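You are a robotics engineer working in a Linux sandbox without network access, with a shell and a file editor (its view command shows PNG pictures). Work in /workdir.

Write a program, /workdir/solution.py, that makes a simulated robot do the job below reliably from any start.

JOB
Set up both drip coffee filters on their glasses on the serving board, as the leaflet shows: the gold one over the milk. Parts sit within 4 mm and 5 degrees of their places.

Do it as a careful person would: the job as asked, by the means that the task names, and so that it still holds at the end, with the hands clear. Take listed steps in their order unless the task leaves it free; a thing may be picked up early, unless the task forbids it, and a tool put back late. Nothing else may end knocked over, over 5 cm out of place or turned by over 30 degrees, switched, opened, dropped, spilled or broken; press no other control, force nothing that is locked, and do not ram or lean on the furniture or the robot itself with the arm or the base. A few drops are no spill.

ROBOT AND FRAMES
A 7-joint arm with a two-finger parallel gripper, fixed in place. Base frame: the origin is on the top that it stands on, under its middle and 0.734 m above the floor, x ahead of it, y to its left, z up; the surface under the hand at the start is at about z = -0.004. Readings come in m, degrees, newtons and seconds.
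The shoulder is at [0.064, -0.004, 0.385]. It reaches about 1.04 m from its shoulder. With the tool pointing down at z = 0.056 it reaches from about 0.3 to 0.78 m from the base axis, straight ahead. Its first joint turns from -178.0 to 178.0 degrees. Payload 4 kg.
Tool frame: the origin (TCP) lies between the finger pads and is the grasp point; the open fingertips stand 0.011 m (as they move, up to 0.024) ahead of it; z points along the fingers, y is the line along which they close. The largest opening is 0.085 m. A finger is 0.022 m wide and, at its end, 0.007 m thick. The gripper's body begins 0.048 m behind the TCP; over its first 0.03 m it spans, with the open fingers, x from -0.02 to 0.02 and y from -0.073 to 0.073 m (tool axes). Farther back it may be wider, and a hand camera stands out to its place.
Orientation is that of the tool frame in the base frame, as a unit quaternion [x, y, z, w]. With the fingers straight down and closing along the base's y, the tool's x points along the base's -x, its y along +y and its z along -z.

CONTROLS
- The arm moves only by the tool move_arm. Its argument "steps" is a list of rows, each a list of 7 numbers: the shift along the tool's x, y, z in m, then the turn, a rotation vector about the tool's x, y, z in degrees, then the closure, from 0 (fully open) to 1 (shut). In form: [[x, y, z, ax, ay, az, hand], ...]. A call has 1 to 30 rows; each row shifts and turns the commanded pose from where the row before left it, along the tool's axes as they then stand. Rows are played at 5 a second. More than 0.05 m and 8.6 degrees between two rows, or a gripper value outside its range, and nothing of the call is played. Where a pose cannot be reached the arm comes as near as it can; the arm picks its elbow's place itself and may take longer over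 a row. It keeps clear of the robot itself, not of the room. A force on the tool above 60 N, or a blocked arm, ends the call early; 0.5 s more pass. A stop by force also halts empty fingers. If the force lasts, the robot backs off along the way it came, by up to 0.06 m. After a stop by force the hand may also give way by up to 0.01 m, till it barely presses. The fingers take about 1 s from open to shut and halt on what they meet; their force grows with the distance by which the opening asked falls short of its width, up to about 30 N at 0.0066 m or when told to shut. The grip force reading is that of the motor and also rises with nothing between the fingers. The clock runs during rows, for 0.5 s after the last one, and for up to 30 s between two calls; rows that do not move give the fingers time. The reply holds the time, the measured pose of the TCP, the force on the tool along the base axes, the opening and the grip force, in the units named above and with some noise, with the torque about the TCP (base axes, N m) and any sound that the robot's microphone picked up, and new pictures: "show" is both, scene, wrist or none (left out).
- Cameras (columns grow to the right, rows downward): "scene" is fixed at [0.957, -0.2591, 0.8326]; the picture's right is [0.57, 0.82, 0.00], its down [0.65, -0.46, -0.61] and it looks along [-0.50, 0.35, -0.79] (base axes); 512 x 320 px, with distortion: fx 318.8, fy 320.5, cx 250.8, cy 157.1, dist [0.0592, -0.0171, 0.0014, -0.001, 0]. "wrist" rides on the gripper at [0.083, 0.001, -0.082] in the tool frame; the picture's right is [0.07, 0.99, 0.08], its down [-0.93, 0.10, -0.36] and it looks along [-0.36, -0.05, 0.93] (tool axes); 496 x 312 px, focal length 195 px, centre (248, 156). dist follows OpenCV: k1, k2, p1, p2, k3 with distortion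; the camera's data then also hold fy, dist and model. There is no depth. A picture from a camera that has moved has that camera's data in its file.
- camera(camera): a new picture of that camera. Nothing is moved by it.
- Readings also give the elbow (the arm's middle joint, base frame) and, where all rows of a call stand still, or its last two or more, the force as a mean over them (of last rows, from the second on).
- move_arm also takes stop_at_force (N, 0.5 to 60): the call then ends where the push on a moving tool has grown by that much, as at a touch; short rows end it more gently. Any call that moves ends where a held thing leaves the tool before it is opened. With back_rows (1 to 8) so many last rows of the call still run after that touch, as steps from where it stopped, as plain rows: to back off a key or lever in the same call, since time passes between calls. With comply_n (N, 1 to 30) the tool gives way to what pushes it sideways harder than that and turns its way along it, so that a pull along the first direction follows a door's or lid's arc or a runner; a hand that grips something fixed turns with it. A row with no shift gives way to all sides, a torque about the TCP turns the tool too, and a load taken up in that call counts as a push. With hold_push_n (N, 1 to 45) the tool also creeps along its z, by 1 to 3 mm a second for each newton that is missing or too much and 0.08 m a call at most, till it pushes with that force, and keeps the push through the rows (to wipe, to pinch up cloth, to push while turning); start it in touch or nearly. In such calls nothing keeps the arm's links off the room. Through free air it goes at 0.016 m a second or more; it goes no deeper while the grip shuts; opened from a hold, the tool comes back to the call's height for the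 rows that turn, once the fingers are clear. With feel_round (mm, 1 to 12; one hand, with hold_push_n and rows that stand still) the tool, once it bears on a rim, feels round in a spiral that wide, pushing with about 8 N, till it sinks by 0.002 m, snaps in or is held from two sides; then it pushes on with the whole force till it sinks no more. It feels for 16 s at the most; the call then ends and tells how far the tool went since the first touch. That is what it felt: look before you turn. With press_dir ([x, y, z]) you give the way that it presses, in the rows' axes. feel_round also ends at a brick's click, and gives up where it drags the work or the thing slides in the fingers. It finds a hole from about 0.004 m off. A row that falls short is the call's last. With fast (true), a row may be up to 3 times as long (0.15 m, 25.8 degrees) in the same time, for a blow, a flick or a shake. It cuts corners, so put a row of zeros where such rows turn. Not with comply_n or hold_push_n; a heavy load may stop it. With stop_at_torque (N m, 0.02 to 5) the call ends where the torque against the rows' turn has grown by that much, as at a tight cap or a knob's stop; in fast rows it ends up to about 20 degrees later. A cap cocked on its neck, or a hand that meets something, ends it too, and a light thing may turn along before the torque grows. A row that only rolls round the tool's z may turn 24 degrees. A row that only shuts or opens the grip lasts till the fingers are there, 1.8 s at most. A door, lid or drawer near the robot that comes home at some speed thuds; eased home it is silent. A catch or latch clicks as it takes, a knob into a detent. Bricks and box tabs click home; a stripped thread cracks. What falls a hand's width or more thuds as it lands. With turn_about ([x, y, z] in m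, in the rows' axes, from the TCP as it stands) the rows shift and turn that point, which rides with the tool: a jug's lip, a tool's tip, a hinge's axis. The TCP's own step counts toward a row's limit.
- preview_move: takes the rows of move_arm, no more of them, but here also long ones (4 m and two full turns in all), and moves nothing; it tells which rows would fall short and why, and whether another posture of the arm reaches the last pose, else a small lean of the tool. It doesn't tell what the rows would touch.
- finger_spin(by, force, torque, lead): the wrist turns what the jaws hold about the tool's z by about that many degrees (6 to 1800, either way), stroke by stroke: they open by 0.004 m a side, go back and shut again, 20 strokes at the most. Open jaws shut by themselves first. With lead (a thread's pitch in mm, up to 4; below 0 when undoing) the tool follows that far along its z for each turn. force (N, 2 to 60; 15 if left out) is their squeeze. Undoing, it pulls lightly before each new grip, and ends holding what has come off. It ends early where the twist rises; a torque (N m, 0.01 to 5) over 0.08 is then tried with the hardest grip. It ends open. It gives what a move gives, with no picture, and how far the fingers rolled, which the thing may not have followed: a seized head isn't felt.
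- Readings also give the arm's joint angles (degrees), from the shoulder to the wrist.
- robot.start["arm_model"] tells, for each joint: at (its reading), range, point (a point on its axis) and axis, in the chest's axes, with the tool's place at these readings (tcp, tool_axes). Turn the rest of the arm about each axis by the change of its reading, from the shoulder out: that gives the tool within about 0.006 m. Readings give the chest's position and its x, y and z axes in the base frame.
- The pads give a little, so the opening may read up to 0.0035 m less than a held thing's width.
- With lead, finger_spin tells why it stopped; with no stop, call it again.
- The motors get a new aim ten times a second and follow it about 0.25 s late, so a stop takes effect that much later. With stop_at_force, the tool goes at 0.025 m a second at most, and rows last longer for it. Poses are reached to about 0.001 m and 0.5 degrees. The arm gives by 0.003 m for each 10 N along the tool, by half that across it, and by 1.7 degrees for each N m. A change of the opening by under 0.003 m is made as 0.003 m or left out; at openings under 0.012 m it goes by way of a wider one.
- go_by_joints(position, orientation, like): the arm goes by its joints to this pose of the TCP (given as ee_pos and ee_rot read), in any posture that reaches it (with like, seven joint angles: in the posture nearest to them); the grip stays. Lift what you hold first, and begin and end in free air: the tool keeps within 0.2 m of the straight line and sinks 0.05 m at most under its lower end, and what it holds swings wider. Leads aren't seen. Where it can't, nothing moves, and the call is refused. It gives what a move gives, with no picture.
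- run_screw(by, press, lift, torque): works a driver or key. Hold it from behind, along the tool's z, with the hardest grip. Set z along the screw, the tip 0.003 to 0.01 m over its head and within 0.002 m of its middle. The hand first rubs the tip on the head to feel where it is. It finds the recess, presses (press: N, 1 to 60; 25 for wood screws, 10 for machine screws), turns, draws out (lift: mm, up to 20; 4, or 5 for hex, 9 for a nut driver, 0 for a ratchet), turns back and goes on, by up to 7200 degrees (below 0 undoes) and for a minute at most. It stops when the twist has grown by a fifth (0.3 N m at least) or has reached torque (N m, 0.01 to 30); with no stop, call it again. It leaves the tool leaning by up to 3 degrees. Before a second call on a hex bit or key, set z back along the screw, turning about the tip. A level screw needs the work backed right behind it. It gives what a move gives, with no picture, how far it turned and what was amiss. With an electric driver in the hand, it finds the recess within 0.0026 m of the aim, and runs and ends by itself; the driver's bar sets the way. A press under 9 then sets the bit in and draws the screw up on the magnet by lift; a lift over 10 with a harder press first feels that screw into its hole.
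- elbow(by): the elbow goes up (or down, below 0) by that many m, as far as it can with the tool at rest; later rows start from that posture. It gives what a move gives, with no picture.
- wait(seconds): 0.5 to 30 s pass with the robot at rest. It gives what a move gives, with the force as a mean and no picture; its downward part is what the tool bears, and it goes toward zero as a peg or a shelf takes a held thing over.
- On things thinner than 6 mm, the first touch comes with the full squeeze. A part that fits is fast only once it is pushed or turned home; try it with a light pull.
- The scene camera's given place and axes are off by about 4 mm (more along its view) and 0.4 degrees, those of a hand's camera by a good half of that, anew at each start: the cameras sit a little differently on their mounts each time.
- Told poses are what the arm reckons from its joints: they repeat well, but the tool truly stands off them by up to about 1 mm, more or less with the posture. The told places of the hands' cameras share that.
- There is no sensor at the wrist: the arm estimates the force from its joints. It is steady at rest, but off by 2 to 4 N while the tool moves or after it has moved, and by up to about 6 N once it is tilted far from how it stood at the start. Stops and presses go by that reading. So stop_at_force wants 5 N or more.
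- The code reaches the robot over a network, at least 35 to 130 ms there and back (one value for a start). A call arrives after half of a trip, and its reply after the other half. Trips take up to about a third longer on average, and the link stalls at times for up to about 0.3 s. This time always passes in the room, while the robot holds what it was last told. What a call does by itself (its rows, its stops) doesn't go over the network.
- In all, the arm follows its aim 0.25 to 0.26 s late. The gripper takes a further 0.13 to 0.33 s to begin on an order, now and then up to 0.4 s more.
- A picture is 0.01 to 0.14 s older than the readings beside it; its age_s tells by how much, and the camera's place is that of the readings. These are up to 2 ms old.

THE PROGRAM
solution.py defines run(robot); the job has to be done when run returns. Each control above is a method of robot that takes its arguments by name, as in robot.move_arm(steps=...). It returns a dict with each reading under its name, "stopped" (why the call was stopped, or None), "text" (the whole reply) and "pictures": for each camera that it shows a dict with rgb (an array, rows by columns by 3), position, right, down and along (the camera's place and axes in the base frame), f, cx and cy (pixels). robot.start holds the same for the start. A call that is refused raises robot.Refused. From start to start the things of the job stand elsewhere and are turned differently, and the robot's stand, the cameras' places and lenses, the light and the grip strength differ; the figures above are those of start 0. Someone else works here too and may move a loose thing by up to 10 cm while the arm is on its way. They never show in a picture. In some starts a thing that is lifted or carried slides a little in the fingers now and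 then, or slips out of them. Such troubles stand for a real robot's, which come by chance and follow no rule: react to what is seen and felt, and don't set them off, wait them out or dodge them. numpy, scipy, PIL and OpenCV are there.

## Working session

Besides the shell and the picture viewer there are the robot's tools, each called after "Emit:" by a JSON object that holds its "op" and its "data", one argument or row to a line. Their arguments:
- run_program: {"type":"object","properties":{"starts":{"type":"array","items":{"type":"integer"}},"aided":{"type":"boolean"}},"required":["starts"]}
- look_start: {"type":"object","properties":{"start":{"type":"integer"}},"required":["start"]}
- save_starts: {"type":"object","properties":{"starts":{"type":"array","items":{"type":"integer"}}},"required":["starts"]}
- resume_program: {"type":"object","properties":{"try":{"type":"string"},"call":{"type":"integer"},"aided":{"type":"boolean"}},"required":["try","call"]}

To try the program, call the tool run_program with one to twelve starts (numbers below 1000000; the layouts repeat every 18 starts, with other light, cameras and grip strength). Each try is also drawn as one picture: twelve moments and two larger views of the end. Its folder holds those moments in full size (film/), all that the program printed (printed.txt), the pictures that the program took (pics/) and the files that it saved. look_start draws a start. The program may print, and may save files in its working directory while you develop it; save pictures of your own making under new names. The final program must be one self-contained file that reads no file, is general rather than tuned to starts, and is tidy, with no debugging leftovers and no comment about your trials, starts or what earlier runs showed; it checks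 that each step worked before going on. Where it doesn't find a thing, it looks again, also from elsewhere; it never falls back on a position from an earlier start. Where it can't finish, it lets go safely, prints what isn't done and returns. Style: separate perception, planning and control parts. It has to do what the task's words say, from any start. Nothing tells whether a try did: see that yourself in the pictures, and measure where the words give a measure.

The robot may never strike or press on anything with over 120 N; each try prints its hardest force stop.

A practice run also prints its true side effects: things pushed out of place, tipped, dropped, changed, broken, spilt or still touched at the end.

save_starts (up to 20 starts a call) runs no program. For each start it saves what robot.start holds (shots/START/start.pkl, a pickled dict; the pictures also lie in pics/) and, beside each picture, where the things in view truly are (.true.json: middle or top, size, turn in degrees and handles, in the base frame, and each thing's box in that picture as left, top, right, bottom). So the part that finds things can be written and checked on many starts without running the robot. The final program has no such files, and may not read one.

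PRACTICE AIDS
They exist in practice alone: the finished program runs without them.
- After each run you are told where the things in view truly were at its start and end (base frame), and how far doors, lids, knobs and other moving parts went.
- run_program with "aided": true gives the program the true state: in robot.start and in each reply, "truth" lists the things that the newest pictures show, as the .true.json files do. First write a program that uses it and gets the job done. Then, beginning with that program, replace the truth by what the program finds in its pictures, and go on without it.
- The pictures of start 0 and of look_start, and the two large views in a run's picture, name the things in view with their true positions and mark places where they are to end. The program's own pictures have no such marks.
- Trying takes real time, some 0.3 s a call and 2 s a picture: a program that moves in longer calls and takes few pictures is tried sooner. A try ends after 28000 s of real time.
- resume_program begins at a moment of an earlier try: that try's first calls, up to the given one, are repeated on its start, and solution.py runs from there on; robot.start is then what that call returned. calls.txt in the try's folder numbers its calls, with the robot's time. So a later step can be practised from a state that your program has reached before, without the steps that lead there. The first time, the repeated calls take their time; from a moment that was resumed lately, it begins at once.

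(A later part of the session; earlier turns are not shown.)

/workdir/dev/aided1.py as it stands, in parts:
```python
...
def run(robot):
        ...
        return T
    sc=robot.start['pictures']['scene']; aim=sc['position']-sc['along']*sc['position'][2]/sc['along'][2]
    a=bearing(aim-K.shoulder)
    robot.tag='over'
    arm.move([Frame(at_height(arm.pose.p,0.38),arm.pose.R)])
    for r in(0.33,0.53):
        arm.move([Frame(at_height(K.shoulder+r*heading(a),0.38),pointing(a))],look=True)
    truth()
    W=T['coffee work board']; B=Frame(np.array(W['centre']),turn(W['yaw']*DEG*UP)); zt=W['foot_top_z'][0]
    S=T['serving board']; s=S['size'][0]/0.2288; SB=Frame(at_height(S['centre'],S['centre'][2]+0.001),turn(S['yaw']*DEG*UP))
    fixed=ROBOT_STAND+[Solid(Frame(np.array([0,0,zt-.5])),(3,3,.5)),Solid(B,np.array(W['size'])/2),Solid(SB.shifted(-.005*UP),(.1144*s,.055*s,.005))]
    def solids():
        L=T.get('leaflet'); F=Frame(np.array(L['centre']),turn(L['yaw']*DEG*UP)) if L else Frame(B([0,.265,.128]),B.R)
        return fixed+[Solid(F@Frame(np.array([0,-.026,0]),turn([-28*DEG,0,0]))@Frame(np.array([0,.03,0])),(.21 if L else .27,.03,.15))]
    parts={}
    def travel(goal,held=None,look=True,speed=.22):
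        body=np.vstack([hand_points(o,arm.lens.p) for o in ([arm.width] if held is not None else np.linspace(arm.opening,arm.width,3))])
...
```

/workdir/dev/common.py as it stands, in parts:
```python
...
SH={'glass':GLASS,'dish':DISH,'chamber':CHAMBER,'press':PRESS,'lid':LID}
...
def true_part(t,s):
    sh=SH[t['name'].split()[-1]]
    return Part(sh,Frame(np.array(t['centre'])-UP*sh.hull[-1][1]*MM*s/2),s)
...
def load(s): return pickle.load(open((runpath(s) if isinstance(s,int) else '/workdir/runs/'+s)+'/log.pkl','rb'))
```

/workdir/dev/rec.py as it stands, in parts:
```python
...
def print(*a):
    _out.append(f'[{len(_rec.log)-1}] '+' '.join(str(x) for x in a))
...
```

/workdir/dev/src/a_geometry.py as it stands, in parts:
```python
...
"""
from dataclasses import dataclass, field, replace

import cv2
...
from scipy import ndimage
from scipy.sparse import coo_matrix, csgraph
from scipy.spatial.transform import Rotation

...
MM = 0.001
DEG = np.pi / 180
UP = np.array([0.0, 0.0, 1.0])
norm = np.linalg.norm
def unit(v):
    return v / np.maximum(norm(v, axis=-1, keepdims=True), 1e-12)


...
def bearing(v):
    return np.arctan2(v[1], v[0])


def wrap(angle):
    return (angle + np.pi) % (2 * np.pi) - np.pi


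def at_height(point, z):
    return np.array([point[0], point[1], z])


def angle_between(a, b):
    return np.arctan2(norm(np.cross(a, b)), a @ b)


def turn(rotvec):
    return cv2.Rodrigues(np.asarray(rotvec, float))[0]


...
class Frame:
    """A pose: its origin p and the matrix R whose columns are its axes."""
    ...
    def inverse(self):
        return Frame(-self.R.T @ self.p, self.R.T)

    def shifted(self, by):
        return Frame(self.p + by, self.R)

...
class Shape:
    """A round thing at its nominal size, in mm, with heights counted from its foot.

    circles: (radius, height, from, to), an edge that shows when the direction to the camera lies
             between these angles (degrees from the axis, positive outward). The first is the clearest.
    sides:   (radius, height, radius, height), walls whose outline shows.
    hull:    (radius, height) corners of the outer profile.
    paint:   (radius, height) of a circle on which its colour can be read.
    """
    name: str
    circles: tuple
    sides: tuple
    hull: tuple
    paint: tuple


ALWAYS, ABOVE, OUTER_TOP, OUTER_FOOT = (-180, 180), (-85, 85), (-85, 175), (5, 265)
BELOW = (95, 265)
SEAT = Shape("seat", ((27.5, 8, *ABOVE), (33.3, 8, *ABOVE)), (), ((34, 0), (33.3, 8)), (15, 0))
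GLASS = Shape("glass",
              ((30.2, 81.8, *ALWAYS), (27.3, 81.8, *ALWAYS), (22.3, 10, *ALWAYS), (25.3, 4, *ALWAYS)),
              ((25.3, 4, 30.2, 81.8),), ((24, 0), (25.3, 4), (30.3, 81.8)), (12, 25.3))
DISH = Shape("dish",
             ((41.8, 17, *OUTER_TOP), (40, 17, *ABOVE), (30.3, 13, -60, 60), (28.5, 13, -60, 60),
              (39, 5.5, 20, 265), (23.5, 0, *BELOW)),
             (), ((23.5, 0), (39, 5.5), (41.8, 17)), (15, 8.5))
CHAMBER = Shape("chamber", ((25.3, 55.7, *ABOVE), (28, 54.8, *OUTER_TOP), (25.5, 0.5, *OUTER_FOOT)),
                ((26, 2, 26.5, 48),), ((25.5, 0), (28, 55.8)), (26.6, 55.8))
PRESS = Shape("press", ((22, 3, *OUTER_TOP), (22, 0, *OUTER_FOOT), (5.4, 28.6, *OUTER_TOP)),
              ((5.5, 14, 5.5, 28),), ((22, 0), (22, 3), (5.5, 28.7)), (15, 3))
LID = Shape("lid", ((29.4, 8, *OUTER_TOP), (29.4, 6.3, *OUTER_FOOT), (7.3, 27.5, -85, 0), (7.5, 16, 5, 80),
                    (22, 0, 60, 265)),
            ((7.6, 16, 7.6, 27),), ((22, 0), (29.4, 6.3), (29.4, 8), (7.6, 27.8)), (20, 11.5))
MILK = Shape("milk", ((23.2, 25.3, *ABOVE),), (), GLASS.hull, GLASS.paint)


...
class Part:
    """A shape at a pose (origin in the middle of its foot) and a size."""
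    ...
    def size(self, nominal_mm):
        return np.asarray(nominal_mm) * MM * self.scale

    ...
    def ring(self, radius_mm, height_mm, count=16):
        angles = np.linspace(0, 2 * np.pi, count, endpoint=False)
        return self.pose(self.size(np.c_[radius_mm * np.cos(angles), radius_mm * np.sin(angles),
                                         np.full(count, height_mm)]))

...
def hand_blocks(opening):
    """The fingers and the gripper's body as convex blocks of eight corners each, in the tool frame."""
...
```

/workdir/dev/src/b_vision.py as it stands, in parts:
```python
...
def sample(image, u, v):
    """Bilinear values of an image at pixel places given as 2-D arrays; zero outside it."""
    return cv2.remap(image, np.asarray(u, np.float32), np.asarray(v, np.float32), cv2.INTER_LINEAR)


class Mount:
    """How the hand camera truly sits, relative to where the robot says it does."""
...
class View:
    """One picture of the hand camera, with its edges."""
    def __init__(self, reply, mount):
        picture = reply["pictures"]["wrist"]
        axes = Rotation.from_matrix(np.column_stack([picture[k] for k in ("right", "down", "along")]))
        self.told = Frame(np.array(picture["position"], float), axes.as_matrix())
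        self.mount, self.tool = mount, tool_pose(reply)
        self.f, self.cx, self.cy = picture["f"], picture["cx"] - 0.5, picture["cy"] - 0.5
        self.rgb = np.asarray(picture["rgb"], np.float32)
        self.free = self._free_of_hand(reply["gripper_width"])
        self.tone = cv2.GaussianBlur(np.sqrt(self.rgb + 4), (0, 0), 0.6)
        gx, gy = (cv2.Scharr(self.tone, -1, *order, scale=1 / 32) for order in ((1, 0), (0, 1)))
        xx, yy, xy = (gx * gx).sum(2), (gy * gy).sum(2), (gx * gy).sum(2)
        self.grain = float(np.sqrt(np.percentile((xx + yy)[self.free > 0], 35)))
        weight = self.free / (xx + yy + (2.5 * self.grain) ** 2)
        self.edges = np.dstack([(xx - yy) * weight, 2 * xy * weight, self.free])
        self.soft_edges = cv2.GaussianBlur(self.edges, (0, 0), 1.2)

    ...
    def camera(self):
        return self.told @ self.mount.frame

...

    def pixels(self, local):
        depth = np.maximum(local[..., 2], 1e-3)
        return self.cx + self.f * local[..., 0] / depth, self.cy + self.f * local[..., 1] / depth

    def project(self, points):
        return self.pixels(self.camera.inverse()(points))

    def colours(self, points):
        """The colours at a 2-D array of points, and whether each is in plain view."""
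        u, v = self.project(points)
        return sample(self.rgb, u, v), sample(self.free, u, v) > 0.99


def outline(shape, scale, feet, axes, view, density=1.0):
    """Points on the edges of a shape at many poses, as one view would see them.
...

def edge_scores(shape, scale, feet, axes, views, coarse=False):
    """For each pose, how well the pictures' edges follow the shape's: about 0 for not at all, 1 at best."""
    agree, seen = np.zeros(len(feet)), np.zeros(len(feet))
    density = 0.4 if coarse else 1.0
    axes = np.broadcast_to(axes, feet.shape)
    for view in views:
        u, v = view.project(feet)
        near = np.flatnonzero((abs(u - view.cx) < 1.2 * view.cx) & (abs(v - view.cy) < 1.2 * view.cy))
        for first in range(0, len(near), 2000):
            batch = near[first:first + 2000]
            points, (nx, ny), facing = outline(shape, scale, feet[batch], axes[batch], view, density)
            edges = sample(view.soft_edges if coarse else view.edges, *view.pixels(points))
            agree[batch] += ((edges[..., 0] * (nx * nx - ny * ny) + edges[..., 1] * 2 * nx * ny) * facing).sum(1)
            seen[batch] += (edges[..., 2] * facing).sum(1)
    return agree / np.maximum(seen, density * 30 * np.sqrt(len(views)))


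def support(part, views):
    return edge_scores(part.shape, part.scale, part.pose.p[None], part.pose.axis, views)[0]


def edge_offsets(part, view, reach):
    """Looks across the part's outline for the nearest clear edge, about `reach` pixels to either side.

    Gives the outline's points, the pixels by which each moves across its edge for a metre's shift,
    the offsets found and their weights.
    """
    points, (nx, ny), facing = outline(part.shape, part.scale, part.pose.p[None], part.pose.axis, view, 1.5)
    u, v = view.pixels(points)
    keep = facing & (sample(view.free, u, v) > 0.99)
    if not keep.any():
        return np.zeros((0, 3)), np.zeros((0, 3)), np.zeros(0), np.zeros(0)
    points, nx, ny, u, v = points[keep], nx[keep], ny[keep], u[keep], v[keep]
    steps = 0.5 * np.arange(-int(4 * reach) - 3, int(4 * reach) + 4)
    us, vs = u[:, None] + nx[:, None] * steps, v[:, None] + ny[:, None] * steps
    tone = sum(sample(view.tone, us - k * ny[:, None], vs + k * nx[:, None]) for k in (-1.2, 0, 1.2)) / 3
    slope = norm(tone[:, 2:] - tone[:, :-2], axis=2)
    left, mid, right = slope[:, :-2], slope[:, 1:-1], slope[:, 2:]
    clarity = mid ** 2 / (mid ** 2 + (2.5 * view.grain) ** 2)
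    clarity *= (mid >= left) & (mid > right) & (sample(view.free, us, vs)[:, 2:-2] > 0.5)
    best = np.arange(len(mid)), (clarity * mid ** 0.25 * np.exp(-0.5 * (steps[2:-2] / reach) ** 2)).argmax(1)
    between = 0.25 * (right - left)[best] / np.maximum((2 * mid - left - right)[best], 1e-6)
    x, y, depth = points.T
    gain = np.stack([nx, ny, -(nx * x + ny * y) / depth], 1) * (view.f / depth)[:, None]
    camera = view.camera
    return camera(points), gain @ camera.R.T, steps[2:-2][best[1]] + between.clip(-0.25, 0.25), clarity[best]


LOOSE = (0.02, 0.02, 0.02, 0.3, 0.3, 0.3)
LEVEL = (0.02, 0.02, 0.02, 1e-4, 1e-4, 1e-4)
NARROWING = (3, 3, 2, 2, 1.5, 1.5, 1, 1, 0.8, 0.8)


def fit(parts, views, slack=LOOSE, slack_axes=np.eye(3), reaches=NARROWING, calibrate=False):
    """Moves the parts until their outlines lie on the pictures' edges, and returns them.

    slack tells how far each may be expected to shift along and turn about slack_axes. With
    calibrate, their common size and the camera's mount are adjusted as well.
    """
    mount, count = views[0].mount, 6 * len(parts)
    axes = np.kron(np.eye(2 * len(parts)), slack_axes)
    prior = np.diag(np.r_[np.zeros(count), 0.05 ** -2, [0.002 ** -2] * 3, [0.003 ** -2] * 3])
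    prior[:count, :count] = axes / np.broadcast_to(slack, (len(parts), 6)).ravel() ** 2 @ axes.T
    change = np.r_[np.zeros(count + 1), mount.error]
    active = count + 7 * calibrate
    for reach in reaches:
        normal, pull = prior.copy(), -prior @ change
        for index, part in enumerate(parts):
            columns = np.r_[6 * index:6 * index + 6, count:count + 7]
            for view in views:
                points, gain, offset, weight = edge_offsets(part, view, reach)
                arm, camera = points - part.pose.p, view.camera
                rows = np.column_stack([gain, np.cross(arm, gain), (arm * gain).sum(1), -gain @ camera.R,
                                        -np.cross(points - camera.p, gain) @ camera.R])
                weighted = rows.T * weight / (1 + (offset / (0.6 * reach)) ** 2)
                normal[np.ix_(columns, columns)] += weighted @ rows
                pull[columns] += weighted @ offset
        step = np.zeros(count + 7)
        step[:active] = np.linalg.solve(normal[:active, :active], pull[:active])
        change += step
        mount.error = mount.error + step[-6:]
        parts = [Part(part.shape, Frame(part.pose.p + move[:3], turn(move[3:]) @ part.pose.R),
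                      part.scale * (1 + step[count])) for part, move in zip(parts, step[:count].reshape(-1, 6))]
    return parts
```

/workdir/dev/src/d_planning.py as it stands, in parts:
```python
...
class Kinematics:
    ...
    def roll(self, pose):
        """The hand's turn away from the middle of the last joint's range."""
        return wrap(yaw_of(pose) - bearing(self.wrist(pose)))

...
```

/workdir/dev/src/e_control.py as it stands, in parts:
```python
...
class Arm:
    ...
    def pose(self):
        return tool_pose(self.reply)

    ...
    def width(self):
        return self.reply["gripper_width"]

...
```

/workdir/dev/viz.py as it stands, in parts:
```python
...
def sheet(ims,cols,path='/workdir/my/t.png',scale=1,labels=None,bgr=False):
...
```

```bash
cd /workdir/dev; cat >> common.py <<'E'
def true_scale(L):
    return np.mean([t['size'][0] for _,_,r in L for t in r.get('truth',[]) if t['name']=='serving board'][:1])/0.2288
def first_truth(L,upto=14):
    T={}
    for _,_,r in L[:upto]:
        for t in r.get('truth',[]): T.setdefault(t['name'],t)
    for _,_,r in L:
        for t in r.get('truth',[]): T.setdefault(t['name'],t)
    return T
E
cat > mk.py <<'E'
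# data set of close views of uncovered parts with true poses
from common import *
D={}
for s in range(18):
    L=load(s); T=first_truth(L)
    # scale from the heights of the finished stacks is finer than from one size
    sc=true_scale(L); obs=[]
    S=T['serving board']; SB=Frame(at_height(S['centre'],S['centre'][2]+0.001),turn(S['yaw']*DEG*UP))
    cur={}
    for i,(n,k,r) in enumerate(L):
        if 'wrist' not in r.get('pictures',{}): continue
        cam=np.array(r['pictures']['wrist']['position']); tag=r.get('tag') or ''
        for t in r['truth']: cur[t['name']]=t
        for t in r['truth']:
            nm=t['name']
            if nm.split()[-1] not in SH or t['tilt']>0: continue
            c=np.array(t['centre'])
            if any(u is not t and u['name'].split()[-1] in SH and norm((np.array(u['centre'])-c)[:2])<.03 and (u['centre'][2]>c[2] or 'press' in nm) for u in cur.values()): continue
            if norm(c-cam)<(.36 if tag in('survey','seats') else .24): obs.append((i,nm,c))
    D[s]=(sc,obs); print(s,round(sc,4),len(obs),end='; ')
pickle.dump(D,open('obs.pkl','wb'))
E
python mk.py
cat > ba.py <<'E'
from common import *
D=pickle.load(open('obs.pkl','rb'))
try: M=pickle.load(open('mounts.pkl','rb'))
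except Exception: M={s:np.zeros(6) for s in D}
feats={k:[('c',c) for c in sh.circles]+[('s',c) for c in sh.sides] for k,sh in SH.items()}
off={};n=0
for k in SH: off[k]=n; n+=2*len(feats[k])
N=np.eye(n)/.002**2; b=np.zeros(n); poses={}
sino={k:np.zeros((len(feats[k]),2,61,73)) for k in SH}
def single(k,f): return Shape(k,(f[1],) if f[0]=='c' else (),(f[1],) if f[0]=='s' else (),SH[k].hull,SH[k].paint)
for s,(sc,obs) in D.items():
    L=load(s); mount=Mount(); mount.error=M[s].copy(); V={i:View(L[i][2],mount) for i in sorted({o[0] for o in obs})}
    sh=np.zeros((len(obs),3))
    for it,reach in enumerate((2,1.5,1,.8) if not M[s].any() else (1.2,.8,.7)):
        A=np.zeros((n+6,n+6)); g=np.zeros(n+6); A[n:,n:]=np.diag([.003**-2]*3+[.004**-2]*3); g[n:]=-A[n:,n:]@mount.error; back=[]
        for j,(i,nm,c) in enumerate(obs):
            k=nm.split()[-1]; v=V[i]; p=true_part({'name':nm,'centre':c+sh[j]},sc); cam=v.camera
            R=[];O=[];W=[]
            for fi,f in enumerate(feats[k]):
                P,G,o,w=edge_offsets(Part(single(k,f),p.pose,sc),v,reach)
                if not len(P): continue
                rad=unit((P-p.pose.p)*[1,1,0]); row=np.zeros((len(P),n+9)); gr=(G*rad).sum(1)*sc
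                if f[0]=='c': row[:,off[k]+2*fi]=gr; row[:,off[k]+2*fi+1]=G[:,2]*sc
                else:
                    t=((P[:,2]-p.pose.p[2])/MM/sc-f[1][1])/(f[1][3]-f[1][1]); row[:,off[k]+2*fi]=gr*(1-t); row[:,off[k]+2*fi+1]=gr*t
                row[:,n:n+3]=-G@cam.R; row[:,n+3:n+6]=-np.cross(P-cam.p,G)@cam.R; row[:,n+6:]=G
                R.append(row);O.append(o);W.append(w/(1+(o/(.6*reach))**2))
            if not R: back.append(None); continue
            R=np.vstack(R);O=np.concatenate(O);W=np.concatenate(W)
            H=(R.T*W)@R; q=(R.T*W)@O; H[-3:,-3:]+=np.eye(3)/.0005**2; q[-3:]-=sh[j]/.0005**2
            Hi=np.linalg.inv(H[-3:,-3:]); A+=H[:-3,:-3]-H[:-3,-3:]@Hi@H[-3:,:-3]; g+=q[:-3]-H[:-3,-3:]@Hi@q[-3:]; back.append((Hi,q[-3:],H[-3:,n:n+6]))
        d=np.linalg.solve(A[n:,n:],g[n:]); mount.error=mount.error+d
        for j,x in enumerate(back):
            if x: sh[j]+=x[0]@(x[1]-x[2]@d)
    Ai=np.linalg.inv(A[n:,n:]); N+=A[:n,:n]-A[:n,n:]@Ai@A[n:,:n]; b+=g[:n]-A[:n,n:]@Ai@g[n:]; M[s]=mount.error
    for j,(i,nm,c) in enumerate(obs):
        k=nm.split()[-1]; v=V[i]; p=true_part({'name':nm,'centre':c+sh[j]},sc); cam=v.camera
        if norm(cam.p-c)>.2: continue
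        e=(cam.p-p.pose.p)/MM/sc; th=np.linspace(0,2*np.pi,90,endpoint=False); rad=np.c_[np.cos(th),np.sin(th),0*th]; tan=np.cross(UP,rad)
        for fi,f in enumerate(feats[k]):
            if f[0]!='c': continue
            r,h=f[1][:2]; phi=np.arctan2(rad@e-r,e[2]-h); ds=np.linspace(-6.2,6.2,63)
            P=p.pose.p+MM*sc*((r+ds[None]*np.cos(phi)[:,None])[...,None]*rad[:,None]+(h-ds[None]*np.sin(phi)[:,None])[...,None]*UP)
            u,w=v.project(P); t=sample(v.tone,u,w); fr=sample(v.free,u,w)[:,1:-1]>.99; sl=norm(t[:,2:]-t[:,:-2],axis=2)
            bi=np.round(np.degrees(phi)/2.5).astype(int).clip(-36,36)+36
            for a in range(len(th)): sino[k][fi,0,:,bi[a]]+=sl[a]*fr[a]; sino[k][fi,1,:,bi[a]]+=fr[a]
    del V,L
pickle.dump(M,open('mounts.pkl','wb')); pickle.dump(sino,open('sino.pkl','wb'))
x=np.linalg.solve(N,b)*1000; sd=np.sqrt(np.diag(np.linalg.inv(N)))*1000
ims=[];lab=[]
for k in SH:
    for fi,f in enumerate(feats[k]):
        o=off[k]+2*fi; print(k,f,x[o:o+2].round(2),sd[o:o+2].round(2))
        if f[0]=='c':
            S=sino[k][fi]; m=S[0]/np.maximum(S[1],10); m=m[:,14:]
            im=cv2.applyColorMap((m/np.percentile(m,99.5)*255).clip(0,255).astype('u1'),cv2.COLORMAP_INFERNO); im=cv2.resize(im,None,fx=4,fy=3,interpolation=cv2.INTER_NEAREST)
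            im[91,::3]=(0,255,0)
            for mm in(-4,-2,2,4): im[91+mm*15,::8]=255
            for a in(-40,-20,0,20,40,60): im[::6 if a else 2,int((a/2.5+22)*4+2)]=255
            im[-2:]=255; im[:,-2:]=255; ims.append(im); lab.append(f'{k} {f[1][:2]}')
sheet(ims,5,labels=lab,bgr=True)
E
time python ba.py
```

```text
0 1.0009 175; 1 0.9484 268; 2 0.9572 211; 3 1.0839 209; 4 0.9484 200; 5 1.0184 184; 6 1.0533 186; 7 0.9397 218; 8 1.0271 168; 9 0.979 192; 10 1.0227 196; 11 0.9921 190; 12 1.0096 218; 13 0.9747 204; 14 0.979 209; 15 1.0708 213; 16 1.0621 198; 17 0.979 201; glass ('c', (30.2, 81.8, -180, 180)) [ 0.03 -0.06] [0.01 0.09]
glass ('c', (27.3, 81.8, -180, 180)) [-0.05 -0.06] [0.01 0.09]
glass ('c', (22.3, 10, -180, 180)) [ 0.04 -0.3 ] [0.01 0.1 ]
glass ('c', (25.3, 4, -180, 180)) [-0.02 -0.19] [0.01 0.1 ]
glass ('s', (25.3, 4, 30.2, 81.8)) [-0.16 -0.05] [0.02 0.02]
dish ('c', (41.8, 17, -85, 175)) [-0.03 -0.13] [0.01 0.09]
dish ('c', (40, 17, -85, 85)) [-0.04 -0.03] [0.01 0.09]
dish ('c', (30.3, 13, -60, 60)) [ 0.01 -0.06] [0.01 0.09]
dish ('c', (28.5, 13, -60, 60)) [-0.01 -0.07] [0.01 0.09]
dish ('c', (39, 5.5, 20, 265)) [-0.27 -0.1 ] [0.07 0.13]
dish ('c', (23.5, 0, 95, 265)) [0. 0.] [2. 2.]
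chamber ('c', (25.3, 55.7, -85, 85)) [0.02 0.04] [0.01 0.09]
chamber ('c', (28, 54.8, -85, 175)) [-0.09  0.08] [0.01 0.09]
chamber ('c', (25.5, 0.5, 5, 265)) [-0.12  0.31] [0.03 0.11]
chamber ('s', (26, 2, 26.5, 48)) [-0.21  0.08] [0.02 0.02]
press ('c', (22, 3, -85, 175)) [-0.01 -0.15] [0.01 0.1 ]
press ('c', (22, 0, 5, 265)) [-0.27 -0.13] [0.03 0.12]
press ('c', (5.4, 28.6, -85, 175)) [-0.02 -0.21] [0.01 0.1 ]
press ('s', (5.5, 14, 5.5, 28)) [0.   0.01] [0.03 0.03]
lid ('c', (29.4, 8, -85, 175)) [ 0.05 -0.27] [0.01 0.1 ]
lid ('c', (29.4, 6.3, 5, 265)) [-0.13 -0.08] [0.03 0.11]
lid ('c', (7.3, 27.5, -85, 0)) [-0.14 -0.44] [0.03 0.11]
lid ('c', (7.5, 16, 5, 80)) [-0.64 -0.55] [0.05 0.12]
lid ('c', (22, 0, 60, 265)) [0. 0.] [2. 2.]
lid ('s', (7.6, 16, 7.6, 27)) [-0.41 -0.26] [0.04 0.04]
real	0m35.603s
user	0m34.994s
sys	0m0.596s
```

View /workdir/my/t.png

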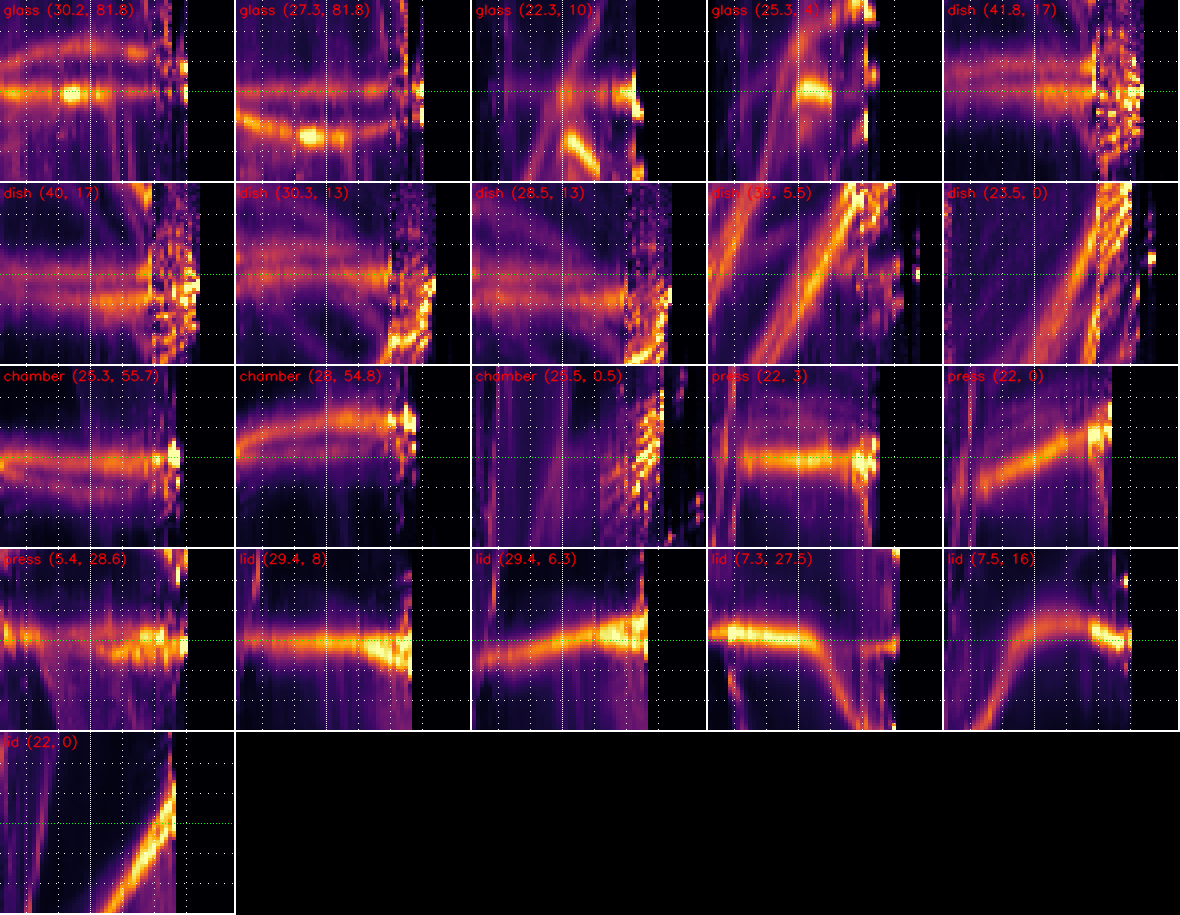

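```bash
cd /workdir/dev; cat > t.py <<'E'
from common import *
ims=[]
for s in range(18):
    L=load(s); m=Mount(); V=[View(r,m) for _,_,r in L if r.get('tag')=='over' and 'wrist' in r['pictures']]
    sc=L[0][2]['pictures']['scene']; aim=sc['position']-sc['along']*sc['position'][2]/sc['along'][2]
    g=np.arange(-.55,.55,.005); P=np.stack([*np.meshgrid(aim[0]+g,aim[1]-g),np.full((len(g),)*2,.005)],-1)
    A=0;W=1e-9
    for v in V:
        c,ok=v.colours(P); w=ok/norm(P-v.camera.p,axis=2)**6; A=A+c*w[...,None]; W=W+w
    ims.append(A/W[...,None]); T=first_truth(L); print(s,(T['coffee work board']['centre']-aim)[:2],T['coffee work board']['size'],end='; ')
sheet(ims,6,labels=list(range(18)))
E
python t.py
```

```text
0 [0.043 0.016] [0.555, 0.241, 0.011]; 1 [0.026 0.007] [0.557, 0.245, 0.012]; 2 [ 0.008 -0.006] [0.614, 0.263, 0.011]; 3 [0.044 0.006] [0.566, 0.251, 0.012]; 4 [ 0.047 -0.023] [0.561, 0.246, 0.012]; 5 [0.074 0.064] [0.591, 0.253, 0.011]; 6 [0.254 0.318] [0.577, 0.247, 0.011]; 7 [-0.051 -0.081] [0.555, 0.257, 0.011]; 8 [ 0.112 -0.1  ] [0.577, 0.257, 0.011]; 9 [-0.069 -0.047] [0.583, 0.247, 0.011]; 10 [-0.136  0.054] [0.572, 0.256, 0.011]; 11 [0.043 0.044] [0.576, 0.248, 0.011]; 12 [ 0.09  -0.008] [0.595, 0.25, 0.011]; 13 [ 0.041 -0.069] [0.568, 0.245, 0.012]; 14 [-0.105  0.043] [0.618, 0.268, 0.011]; 15 [-0.068 -0.052] [0.571, 0.26, 0.012]; 16 [-0.078  0.033] [0.598, 0.254, 0.012]; 17 [0.051 0.008] [0.587, 0.259, 0.012]; 
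```

View /workdir/my/t.png

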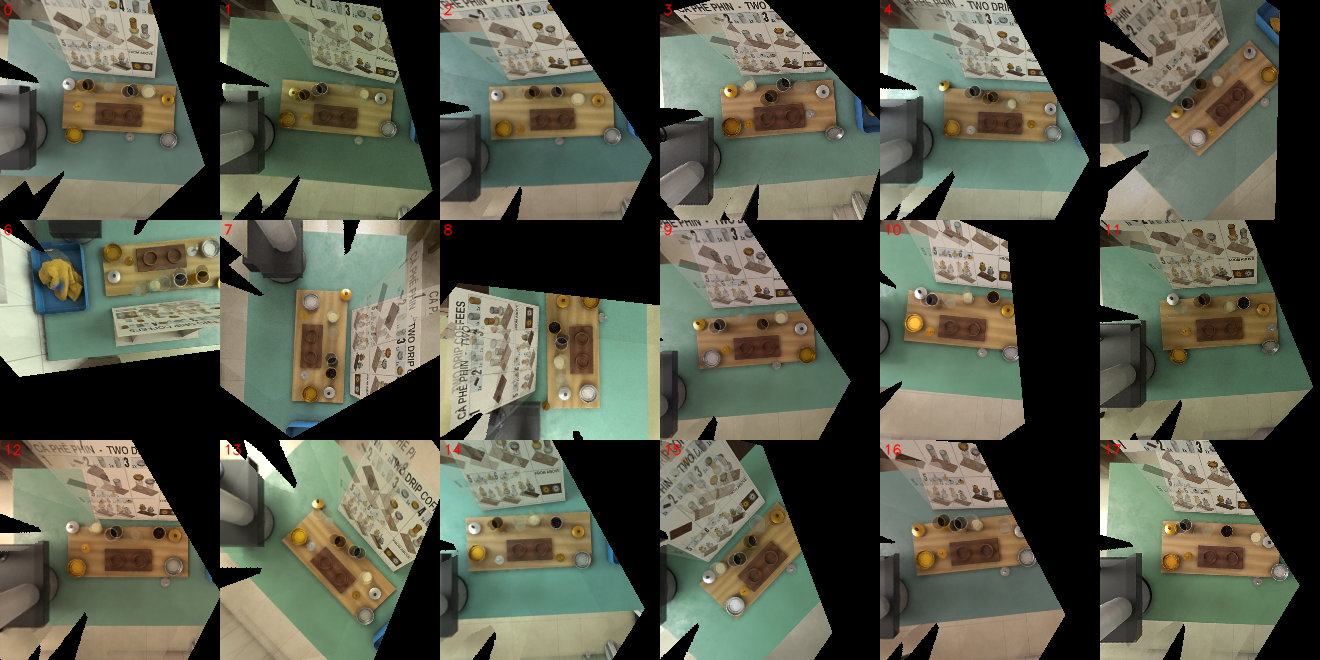

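```bash
cd /workdir/dev; python - <<'E'
import re
p='src/a_geometry.py'; s=open(p).read()
a=s.index('GLASS = Shape'); b=s.index('MILK = Shape')
s=s[:a]+'''GLASS = Shape("glass",
              ((30.2, 81.7, *ALWAYS), (27.3, 81.7, *ALWAYS), (22.3, 9.7, *ALWAYS), (25.3, 3.8, *ALWAYS)),
              ((25.1, 4, 30.2, 81.7),), ((24, 0), (30.3, 81.7)), (12, 25.3))
DISH = Shape("dish",
             ((41.8, 16.9, *OUTER_TOP), (40, 17, *ABOVE), (30.3, 13, -60, 60), (28.5, 13, -60, 60),
              (38.7, 5.4, 20, 265), (23.5, 0, *BELOW)),
             (), ((23.5, 0), (39, 5.5), (41.8, 17)), (15, 8.5))
CHAMBER = Shape("chamber", ((25.3, 55.7, *ABOVE), (27.9, 54.9, *OUTER_TOP), (25.4, 0.8, *OUTER_FOOT)),
                ((25.8, 2, 26.6, 48),), ((25.5, 0), (28, 55.8)), (26.6, 55.8))
PRESS = Shape("press", ((22, 2.9, *OUTER_TOP), (21.7, 0, *OUTER_FOOT), (5.4, 28.4, *OUTER_TOP)),
              ((5.5, 14, 5.5, 28),), ((22, 0), (22, 3), (5.5, 28.6)), (15, 3))
LID = Shape("lid", ((29.4, 7.7, *OUTER_TOP), (29.3, 6.2, *OUTER_FOOT), (7.1, 27, -85, 0), (6.6, 15.3, 20, 80),
                    (22, 0, 60, 265)),
            ((7.2, 17, 7.3, 27),), ((22, 0), (29.4, 6.3), (29.4, 8), (7.4, 27.6)), (20, 11.5))
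'''+s[b:]
open(p,'w').write(s)
E
cat >> common.py <<'E'
def mount_of(s):
    m=Mount(); m.error=pickle.load(open('/workdir/dev/mounts.pkl','rb'))[s].copy(); return m
E
cat > t.py <<'E'
from common import *
D=pickle.load(open('obs.pkl','rb')); R=[];C={};Z=[]
H0={'glass':81.8,'dish':17,'chamber':55.8,'press':28.7,'lid':27.8}
for s in range(18):
    L=load(s); sc,obs=D[s]; T={}; m=mount_of(s)
    for _,_,r in L:
        for t in r.get('truth',[]): T[t['name']]=t
    W=T['coffee work board']; top=W['foot_top_z'][1]
    for g,c in(('milk','gold'),('plain','silver')):
        z=[top*1000/sc]+[T[(g+' ' if k=='glass' else c+' filter ')+k]['centre'][2]*1000/sc-H0[k]/2 for k in SH]
        R.append([z[1]-z[0],z[2]-z[1],z[3]-z[2],z[4]-z[3],z[5]-z[3]])
    V={i:View(r,m) for i,(_,_,r) in enumerate(L) if r.get('tag') in('survey','seats') and 'wrist' in r['pictures']}
    S=T['serving board']; SB=Frame(at_height(S['centre'],S['centre'][2]+0.001),turn(S['yaw']*DEG*UP))
    seats=fit([Part(SEAT,Frame(SB([x*sc,0,0])),sc) for x in(-.055,.055)],list(V.values()),LEVEL)
    zs=np.mean([q.pose.p[2] for q in seats]); T0=first_truth(L)
    Z.append([(zs-top)*1000/sc,(zs*1000-np.mean([T0[n]['centre'][2]*1000-H0[n.split()[-1]]/2*sc for n in T0 if n.split()[-1] in('glass','chamber')]))/sc,(top-W['foot_top_z'][0])*1000,norm(seats[0].pose.p-seats[1].pose.p)*1000/sc,support(seats[0],list(V.values()))])
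    if s==0: print(S,W)
    for nm in T0:
        if nm.split()[-1] not in SH or T0[nm]['tilt']: continue
        p=true_part(T0[nm],sc); vs=[v for v in list(V.values())[:7] if norm(v.camera.p-p.middle)<.38]
        cs=np.vstack([c[ok] for c,ok in (v.colours(p.ring(*p.shape.paint)[None]) for v in vs)])+4
        row=[np.median(np.log(cs[:,0]/cs[:,2])),np.median(np.log(cs[:,1]/cs[:,2])),np.median(cs[:,2]),support(p,vs)]
        if p.shape is GLASS: row.append(support(replace(p,shape=MILK),vs))
        C.setdefault(nm,[]).append(row)
print(np.median(R,0),np.mean(np.sort(R,0)[3:-3],0)); print(np.mean(Z,0),np.std(Z,0))
for k,v in C.items(): print(k,np.min(v,0).round(2),np.max(v,0).round(2))
E
python t.py
```

```text
{'name': 'serving board', 'centre': [0.477, 0.084, 0.017], 'size': [0.229, 0.109, 0.018], 'yaw': -3.0, 'tilt': 0, 'foot_top_z': [0.008, 0.025]} {'name': 'coffee work board', 'centre': [0.479, 0.121, 0.002], 'size': [0.555, 0.241, 0.011], 'yaw': -3.0, 'tilt': 0, 'foot_top_z': [-0.004, 0.008]}
[ 8.705 75.671  7.978 23.95  49.849] [ 8.759 75.742  7.932 23.956 49.885]
[ 10.128  10.286  11.444 111.079   0.74 ] [1.081 1.03  0.497 0.694 0.088]
milk glass [ 0.23  0.23 83.39  0.26  0.64] [  0.48   0.39 137.98   0.54   0.93]
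gold filter chamber [ 0.73  0.52 34.36  0.67] [ 1.29  0.88 67.38  0.86]
gold filter press [ 1.29  0.99 23.63  0.36] [ 1.79  1.42 42.74  0.74]
gold filter lid [ 1.34  1.03 24.24  0.65] [ 1.72  1.38 46.39  0.92]
plain glass [ 0.06  0.14 72.    0.29  0.02] [  0.4    0.37 114.88   0.57   0.15]
silver filter chamber [  0.08   0.05 101.29   0.59] [  0.25   0.16 158.34   0.81]
silver filter press [ 0.05  0.05 92.94  0.34] [  0.31   0.21 141.04   0.77]
silver filter lid [  0.03   0.04 103.96   0.76] [  0.31   0.2  179.62   0.96]
gold filter dish [ 1.28  0.96 18.73  0.67] [ 1.98  1.71 53.52  0.9 ]
silver filter dish [  0.03   0.02 103.44   0.66] [  0.32   0.2  230.57   0.85]
```

```bash
cd /workdir/dev; mkdir -p old; cp -r src old/src1; python - <<'E'
p='src/a_geometry.py'; s=open(p).read()
s=s.replace('''from dataclasses import dataclass, field, replace
''','''import copy
from dataclasses import dataclass, field, replace
''').replace("from scipy.sparse import coo_matrix, csgraph\n","")
s=s.replace('''SEAT = Shape("seat", ((27.5, 8, *ABOVE), (33.3, 8, *ABOVE)), (), ((34, 0), (33.3, 8)), (15, 0))''',
'''SEAT = Shape("seat", ((27.5, 9.3, *ABOVE), (33.3, 9.3, *ABOVE)), (), ((34, 0), (33.3, 9.3)))''')
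s=s.replace("((24, 0), (30.3, 81.7)), (12, 25.3))","((24, 0), (30.3, 81.7)))\nMILK = replace(GLASS, circles=((23.2, 25.3, *ABOVE),), sides=())\nMILK_GLASS = replace(GLASS, circles=MILK.circles + GLASS.circles[:2])")
s=s.replace('''MILK = Shape("milk", ((23.2, 25.3, *ABOVE),), (), GLASS.hull, GLASS.paint)\n''','')
s=s.replace("    paint: tuple\n","    paint: tuple = None\n")
s=s.replace('''def angle_between''','''def grid(*ranges):
    """All combinations of the values, along the last axis."""
    return np.stack(np.meshgrid(*ranges, indexing="ij"), -1).astype(float)


def spread(reach, step):
    return step * np.arange(-round(reach / step), round(reach / step) + 1)


def angle_between''')
open(p,'w').write(s)

p='src/b_vision.py'; s=open(p).read()
a=s.index('        self.free = self._free_of_hand'); b=s.index('    def pixels')
s=s[:a]+'''        self.free = self._clear_of(self.tool(hand_blocks(reply["gripper_width"])))
        self.tone = cv2.GaussianBlur(np.sqrt(self.rgb + 4), (0, 0), 0.6)
        gx, gy = (cv2.Scharr(self.tone, -1, *order, scale=1 / 32) for order in ((1, 0), (0, 1)))
        xx, yy, xy = (gx * gx).sum(2), (gy * gy).sum(2), (gx * gy).sum(2)
        self.grain = float(np.sqrt(np.percentile((xx + yy)[self.free > 0], 35))) + 1e-3
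        weight = self.free / (xx + yy + (2.5 * self.grain) ** 2)
        self.edges = np.dstack([(xx - yy) * weight, 2 * xy * weight, self.free])
        self.soft_edges = cv2.GaussianBlur(self.edges, (0, 0), 1.2)

    @property
    def camera(self):
        return self.told @ self.mount.frame

    def _clear_of(self, bodies):
        """A mask of the picture outside some convex bodies, each given by its corners."""
        clear = np.ones(self.rgb.shape[:2], np.uint8)
        for body in bodies:
            local = self.camera.inverse()(body)
            if local[:, 2].max() > 0:
                corners = np.stack(self.pixels(local), -1).clip(-20000, 20000)
                cv2.fillConvexPoly(clear, cv2.convexHull(corners.astype(np.int32)), 0)
        return cv2.erode(clear, np.ones((7, 7)), borderValue=0).astype(np.float32)

    def without(self, parts):
        """This view with the parts blanked out."""
        view, clear = copy.copy(self), self._clear_of([part.hull for part in parts])
        view.free = self.free * clear
        view.edges, view.soft_edges = self.edges * clear[..., None], self.soft_edges * clear[..., None]
        return view

    def distance(self, part):
        return norm(part.middle - self.told.p)

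'''+s[b:]
a=s.index('def edge_scores'); b=s.index('def edge_offsets')
s=s[:a]+'''SIGHT = 0.42


def edge_scores(shape, scale, feet, axes, views, coarse=False):
    """For each pose, how well the pictures' edges follow the shape's: about 0 for not at all, 1 at best."""
    agree, seen = np.zeros(len(feet)), np.zeros(len(feet))
    density = 0.4 if coarse else 1.0
    axes = np.broadcast_to(axes, feet.shape)
    for view in views:
        u, v = view.project(feet)
        near = np.flatnonzero((abs(u - view.cx) < 1.2 * view.cx) & (abs(v - view.cy) < 1.2 * view.cy)
                              & (norm(feet - view.told.p, axis=1) < SIGHT))
        for first in range(0, len(near), 2000):
            batch = near[first:first + 2000]
            points, (nx, ny), facing = outline(shape, scale, feet[batch], axes[batch], view, density)
            edges = sample(view.soft_edges if coarse else view.edges, *view.pixels(points))
            agree[batch] += ((edges[..., 0] * (nx * nx - ny * ny) + edges[..., 1] * 2 * nx * ny) * facing).sum(1)
            seen[batch] += (edges[..., 2] * facing).sum(1)
    return agree / np.maximum(seen, density * 30 * np.sqrt(max(len(views), 1)))


def support(part, views):
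    return edge_scores(part.shape, part.scale, part.pose.p[None], part.pose.axis, views)[0]


def share_in_view(part, view):
    points, _, facing = outline(part.shape, part.scale, part.pose.p[None], part.pose.axis, view)
    return (sample(view.free, *view.pixels(points)) * facing).sum() / max(facing.sum(), 1)


'''+s[b:]
a=s.index('LOOSE =')
s=s[:a]+'''LOOSE = (0.02, 0.02, 0.02, 0.3, 0.3, 0.3)
LEVEL = (0.02, 0.02, 0.02, 1e-4, 1e-4, 1e-4)
RESTING = (0.02, 0.02, 1e-4, 1e-4, 1e-4, 1e-4)
NARROWING = (3, 3, 2, 2, 1.5, 1.5, 1, 1, 0.8, 0.8)


def fit(parts, views, slack=LOOSE, about=None, reaches=NARROWING, calibrate=False):
    """Moves the parts until their outlines lie on the pictures' edges, and returns them.

    slack tells how far each may be expected to shift along and turn about the axes of the frame
    `about`, or else the base's axes at its foot. With calibrate, their common size and the camera's
    mount are adjusted as well.
    """
    mount, count = views[0].mount, 6 * len(parts)
    prior = np.diag(np.r_[np.tile(slack, len(parts)), 0.05, [0.002] * 3, [0.003] * 3] ** -2)
    change = np.r_[np.zeros(count + 1), mount.error]
    frames = [about or Frame(part.pose.p) for part in parts]
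    active = count + 7 * calibrate
    for reach in reaches:
        normal, pull = prior.copy(), -prior @ change
        for index, (part, frame) in enumerate(zip(parts, frames)):
            columns = np.r_[6 * index:6 * index + 6, count:count + 7]
            for view in views:
                points, gain, offset, weight = edge_offsets(part, view, reach)
                camera = view.camera
                rows = np.column_stack([gain @ frame.R, np.cross(points - frame.p, gain) @ frame.R,
                                        ((points - part.pose.p) * gain).sum(1), -gain @ camera.R,
                                        -np.cross(points - camera.p, gain) @ camera.R])
                weighted = rows.T * weight / (1 + (offset / (0.6 * reach)) ** 2)
                normal[np.ix_(columns, columns)] += weighted @ rows
                pull[columns] += weighted @ offset
        step = np.zeros(count + 7)
        step[:active] = np.linalg.solve(normal[:active, :active], pull[:active])
        change += step
        mount.error = mount.error + step[-6:]
        parts = [Part(part.shape, part.pose.turned(turn(frame.R @ move[3:]), frame.p).shifted(frame.R @ move[:3]),
                      part.scale * (1 + step[count]))
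                 for part, frame, move in zip(parts, frames, step[:count].reshape(-1, 6))]
    return parts
'''
open(p,'w').write(s)
E
cat > src/c_search.py <<'E'


CELL = 0.005


@dataclass(frozen=True, eq=False)
class Board:
    """A level board: the frame in the middle of its top, x along it, and its half length and width."""
    frame: Frame
    half: np.ndarray

    @property
    def corners(self):
        return self.frame(grid((-1, 1), (-1, 1), 0).reshape(4, 3) * np.r_[self.half, 0])

    def outside(self, points):
        """How far the points lie beyond its edges; below zero within them."""
        return (abs(self.frame.inverse()(points)[..., :2]) - self.half).max(-1)


def top_view(views, points):
    """The logarithm of the colour at a 2-D array of points, from the nearest views; NaN where unseen."""
    total, weights = 0.0, 0.0
    for view in views:
        colours, seen = view.colours(points)
        weight = (seen / norm(points - view.told.p, axis=-1) ** 6)[..., None]
        total, weights = total + weight * np.log(colours + 8), weights + weight
    return (total / np.where(weights > 0, weights, np.nan)).astype(np.float32)


def find_board(views, centre, reach, tint, size):
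    """The rectangle of about that size that stands out in the tint on all four sides, or None."""
    plane = grid(spread(reach, CELL), spread(reach, CELL), 0)[:, :, 0]
    image = ndimage.gaussian_filter(top_view(views, centre + plane) @ tint, 0.8, radius=1)
    slope = np.nan_to_num(np.dstack(np.gradient(image)))
    slope = (slope / (norm(slope, axis=2, keepdims=True) + 0.1)).astype(np.float32)
    halves = [np.arange(round(0.44 * length / CELL), round(0.56 * length / CELL) + 1) for length in size]
    best, board = 0.3, None
    for yaw in np.arange(0, 180, 2) * DEG:
        axes = turn(yaw * UP)
        cells = plane @ axes.T / CELL + len(plane) // 2
        turned, sides = sample(slope, cells[..., 1], cells[..., 0]) @ axes[:2, :2].astype(np.float32), []
        for axis in (0, 1):
            lines = ndimage.uniform_filter1d(turned[..., axis], int(0.85 * size[1 - axis] / CELL), 1 - axis)
            sides += [np.array([np.roll(sign * lines, sign * half, axis) for half in halves[axis]]) for sign in (1, -1)]
        score = np.prod([side.max(0).clip(0) for side in sides], 0) ** 0.25
        i, j = np.unravel_index(score.argmax(), score.shape)
        if score[i, j] > best:
            ends = CELL * np.array([[half[side[:, i, j].argmax()] for side in pair]
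                                    for half, pair in zip(halves, (sides[:2], sides[2:]))])
            middle = plane[i, j] + np.r_[ends @ [-0.5, 0.5], 0]
            best, board = score[i, j], Board(Frame(centre + axes @ middle, axes), ends.mean(1))
    return board


def find_work_board(views, centre):
    return find_board(views, at_height(centre, 0.007), 0.7, (1, -0.3, -0.7), (0.585, 0.255))


def find_serving_board(views, work_board):
    return find_board(views, work_board.frame.p + 0.009 * UP, 0.35, (0.5, -1.2, -0.3), (0.229, 0.11))


LEAFLET_WIDTH, LEAFLET_LENGTH, LEAFLET_LEAN = 0.42, 0.3, 28 * DEG


def find_leaflet(views, board):
    """The frame in the middle of the leaflet's lower edge, x to the reader's right, or None."""
    strip = grid(spread(LEAFLET_WIDTH / 2 + 0.04, CELL), spread(0.015, CELL))
    paper = (np.sign(strip[..., 1]) + 1) * (abs(strip[..., 0]) < LEAFLET_WIDTH / 2)
    behind = grid(spread(0.4, CELL), board.half[1] + np.arange(-0.01, 0.16, CELL), 0)[:, :, 0] - 0.01 * UP
    best, leaflet = 0.5, None
    for yaw in grid((0, 180), spread(12, 1)).sum(-1).ravel() * DEG:
        frame = board.frame.turned(turn(yaw * UP), board.frame.p)
        paleness = top_view(views, frame(behind)).min(2)
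        if np.isnan(paleness).mean() < 0.5:
            paleness = np.nan_to_num(paleness, nan=np.nanmean(paleness))
            match = cv2.matchTemplate(paleness, paper.astype(np.float32), cv2.TM_CCOEFF_NORMED)
            i, j = np.unravel_index(match.argmax(), match.shape) + np.array(paper.shape) // 2
            if match.max() > best:
                best, leaflet = match.max(), Frame(frame(behind[i, j]), frame.R)
    return leaflet
E
sed -e 's/    return board$/    print(round(float(best),2),end=" "); return board/; s/    return leaflet$/    print(round(float(best),2),end=" "); return leaflet/' src/c_search.py > /tmp/cs.py
cat > t.py <<'E'
from common import *
exec(open('/tmp/cs.py').read())
np.set_printoptions(precision=0)
for s in range(18):
    L=load(s); m=Mount(); V=[View(r,m) for _,_,r in L if r.get('tag')=='over' and 'wrist' in r['pictures']]
    sc=L[0][2]['pictures']['scene']; aim=sc['position']-sc['along']*sc['position'][2]/sc['along'][2]; T=first_truth(L); t=time.time()
    print(s,end=': '); B=find_work_board(V,aim)
    if not B: print('none'); continue
    S=find_serving_board(V,B); F=find_leaflet(V,B)
    for b,n in((B,'coffee work board'),(S,'serving board')):
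        if b: print((b.frame.p-T[n]['centre'])[:2]*1000,(2*b.half-T[n]['size'][:2])*1000,round(wrap(2*(bearing(b.frame.R[:,0])-T[n]['yaw']*DEG))/2/DEG),end=' | ')
    l=T['leaflet']; LF=Frame(np.array(l['centre']),turn(l['yaw']*DEG*UP))
    if F: print((LF.inverse()(F.p)[:2]+[0,.0965])*1000,round(wrap(bearing(F.R[:,0])-l['yaw']*DEG)/DEG),end=' ')
    print(round(time.time()-t,1))
E
python t.py
```

```text
0: 0.6 0.67 0.84 [-0.  0.] [-0.  4.] 1 | [2. 2.] [1. 1.] 3 | [0. 1.] 0 0.7
1: 0.58 0.66 0.84 [3. 2.] [-2.  0.] 0 | [4. 2.] [-2.  1.] 0 | [2. 1.] 0 0.7
2: 0.59 0.68 0.84 [-0.  4.] [1. 2.] 0 | [4. 2.] [1. 0.] -2 | [4. 4.] 0 0.6
3: 0.6 0.6 0.72 [-2.  2.] [-1. -1.] -1 | [-2.  0.] [2. 1.] 1 | [ -31. -322.] -176 0.6
4: 0.56 0.69 0.81 [ 2. -1.] [-1. -1.] 0 | [ 3. -1.] [3. 1.] 2 | [-2.  2.] 0 0.6
5: 0.57 0.69 0.78 [-4. -3.] [-6. -3.] 1 | [-0. -1.] [-3. -1.] -1 | [-3.  3.] 0 0.6
6: 0.57 0.66 0.68 [-1. -0.] [3. 3.] -2 | [-3. -1.] [ 4. -0.] 0 | [-60. -52.] 2 0.6
7: 0.68 0.68 0.81 [-1.  0.] [-0.  3.] 1 | [1. 1.] [0. 2.] 3 | [ 3. -1.] 0 0.6
8: 0.4 0.68 0.88 [ -2. -12.] [-22.   3.] -1 | [1. 5.] [0. 3.] -1 | [ 8. -1.] 1 0.6
9: 0.6 0.68 0.78 [-3.  2.] [-3.  3.] -1 | [-1. -0.] [1. 3.] -1 | [0. 5.] 0 0.6
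10: 0.36 0.66 0.78 [-24.  -2.] [-52.  -6.] -1 | [ 2. -5.] [ 1. -2.] -1 | [-31.  -1.] 0 0.6
11: 0.62 0.68 0.7 [-1. -1.] [4. 2.] 0 | [5. 3.] [3. 2.] 0 | [2. 7.] 0 0.6
12: 0.61 0.69 0.75 [-0.  0.] [5. 5.] 0 | [-0.  1.] [-1.  4.] 0 | [-9.  1.] 0 0.6
13: 0.61 0.7 0.81 [-0. -2.] [2. 5.] 1 | [ 2. -4.] [ 2. -2.] 1 | [   5. -323.] -175 0.6
14: 0.66 0.68 0.81 [-1.  0.] [ 2. -3.] -1 | [ 1. -1.] [ 1. -2.] -1 | [0. 5.] 1 0.6
15: 0.42 0.65 0.87 [-11. -11.] [-31.  -5.] -1 | [-0.  2.] [ 0. -2.] -1 | [ 5. -2.] 1 0.6
16: 0.48 0.65 0.75 [-45.  -8.] [-88.   1.] 0 | [-3. -0.] [ 2. -1.] 2 | [ -46. -331.] -173 0.6
17: 0.41 0.69 0.78 [-1.  1.] [3. 1.] 1 | [4. 1.] [1. 3.] 3 | [  39. -327.] -178 0.6
```

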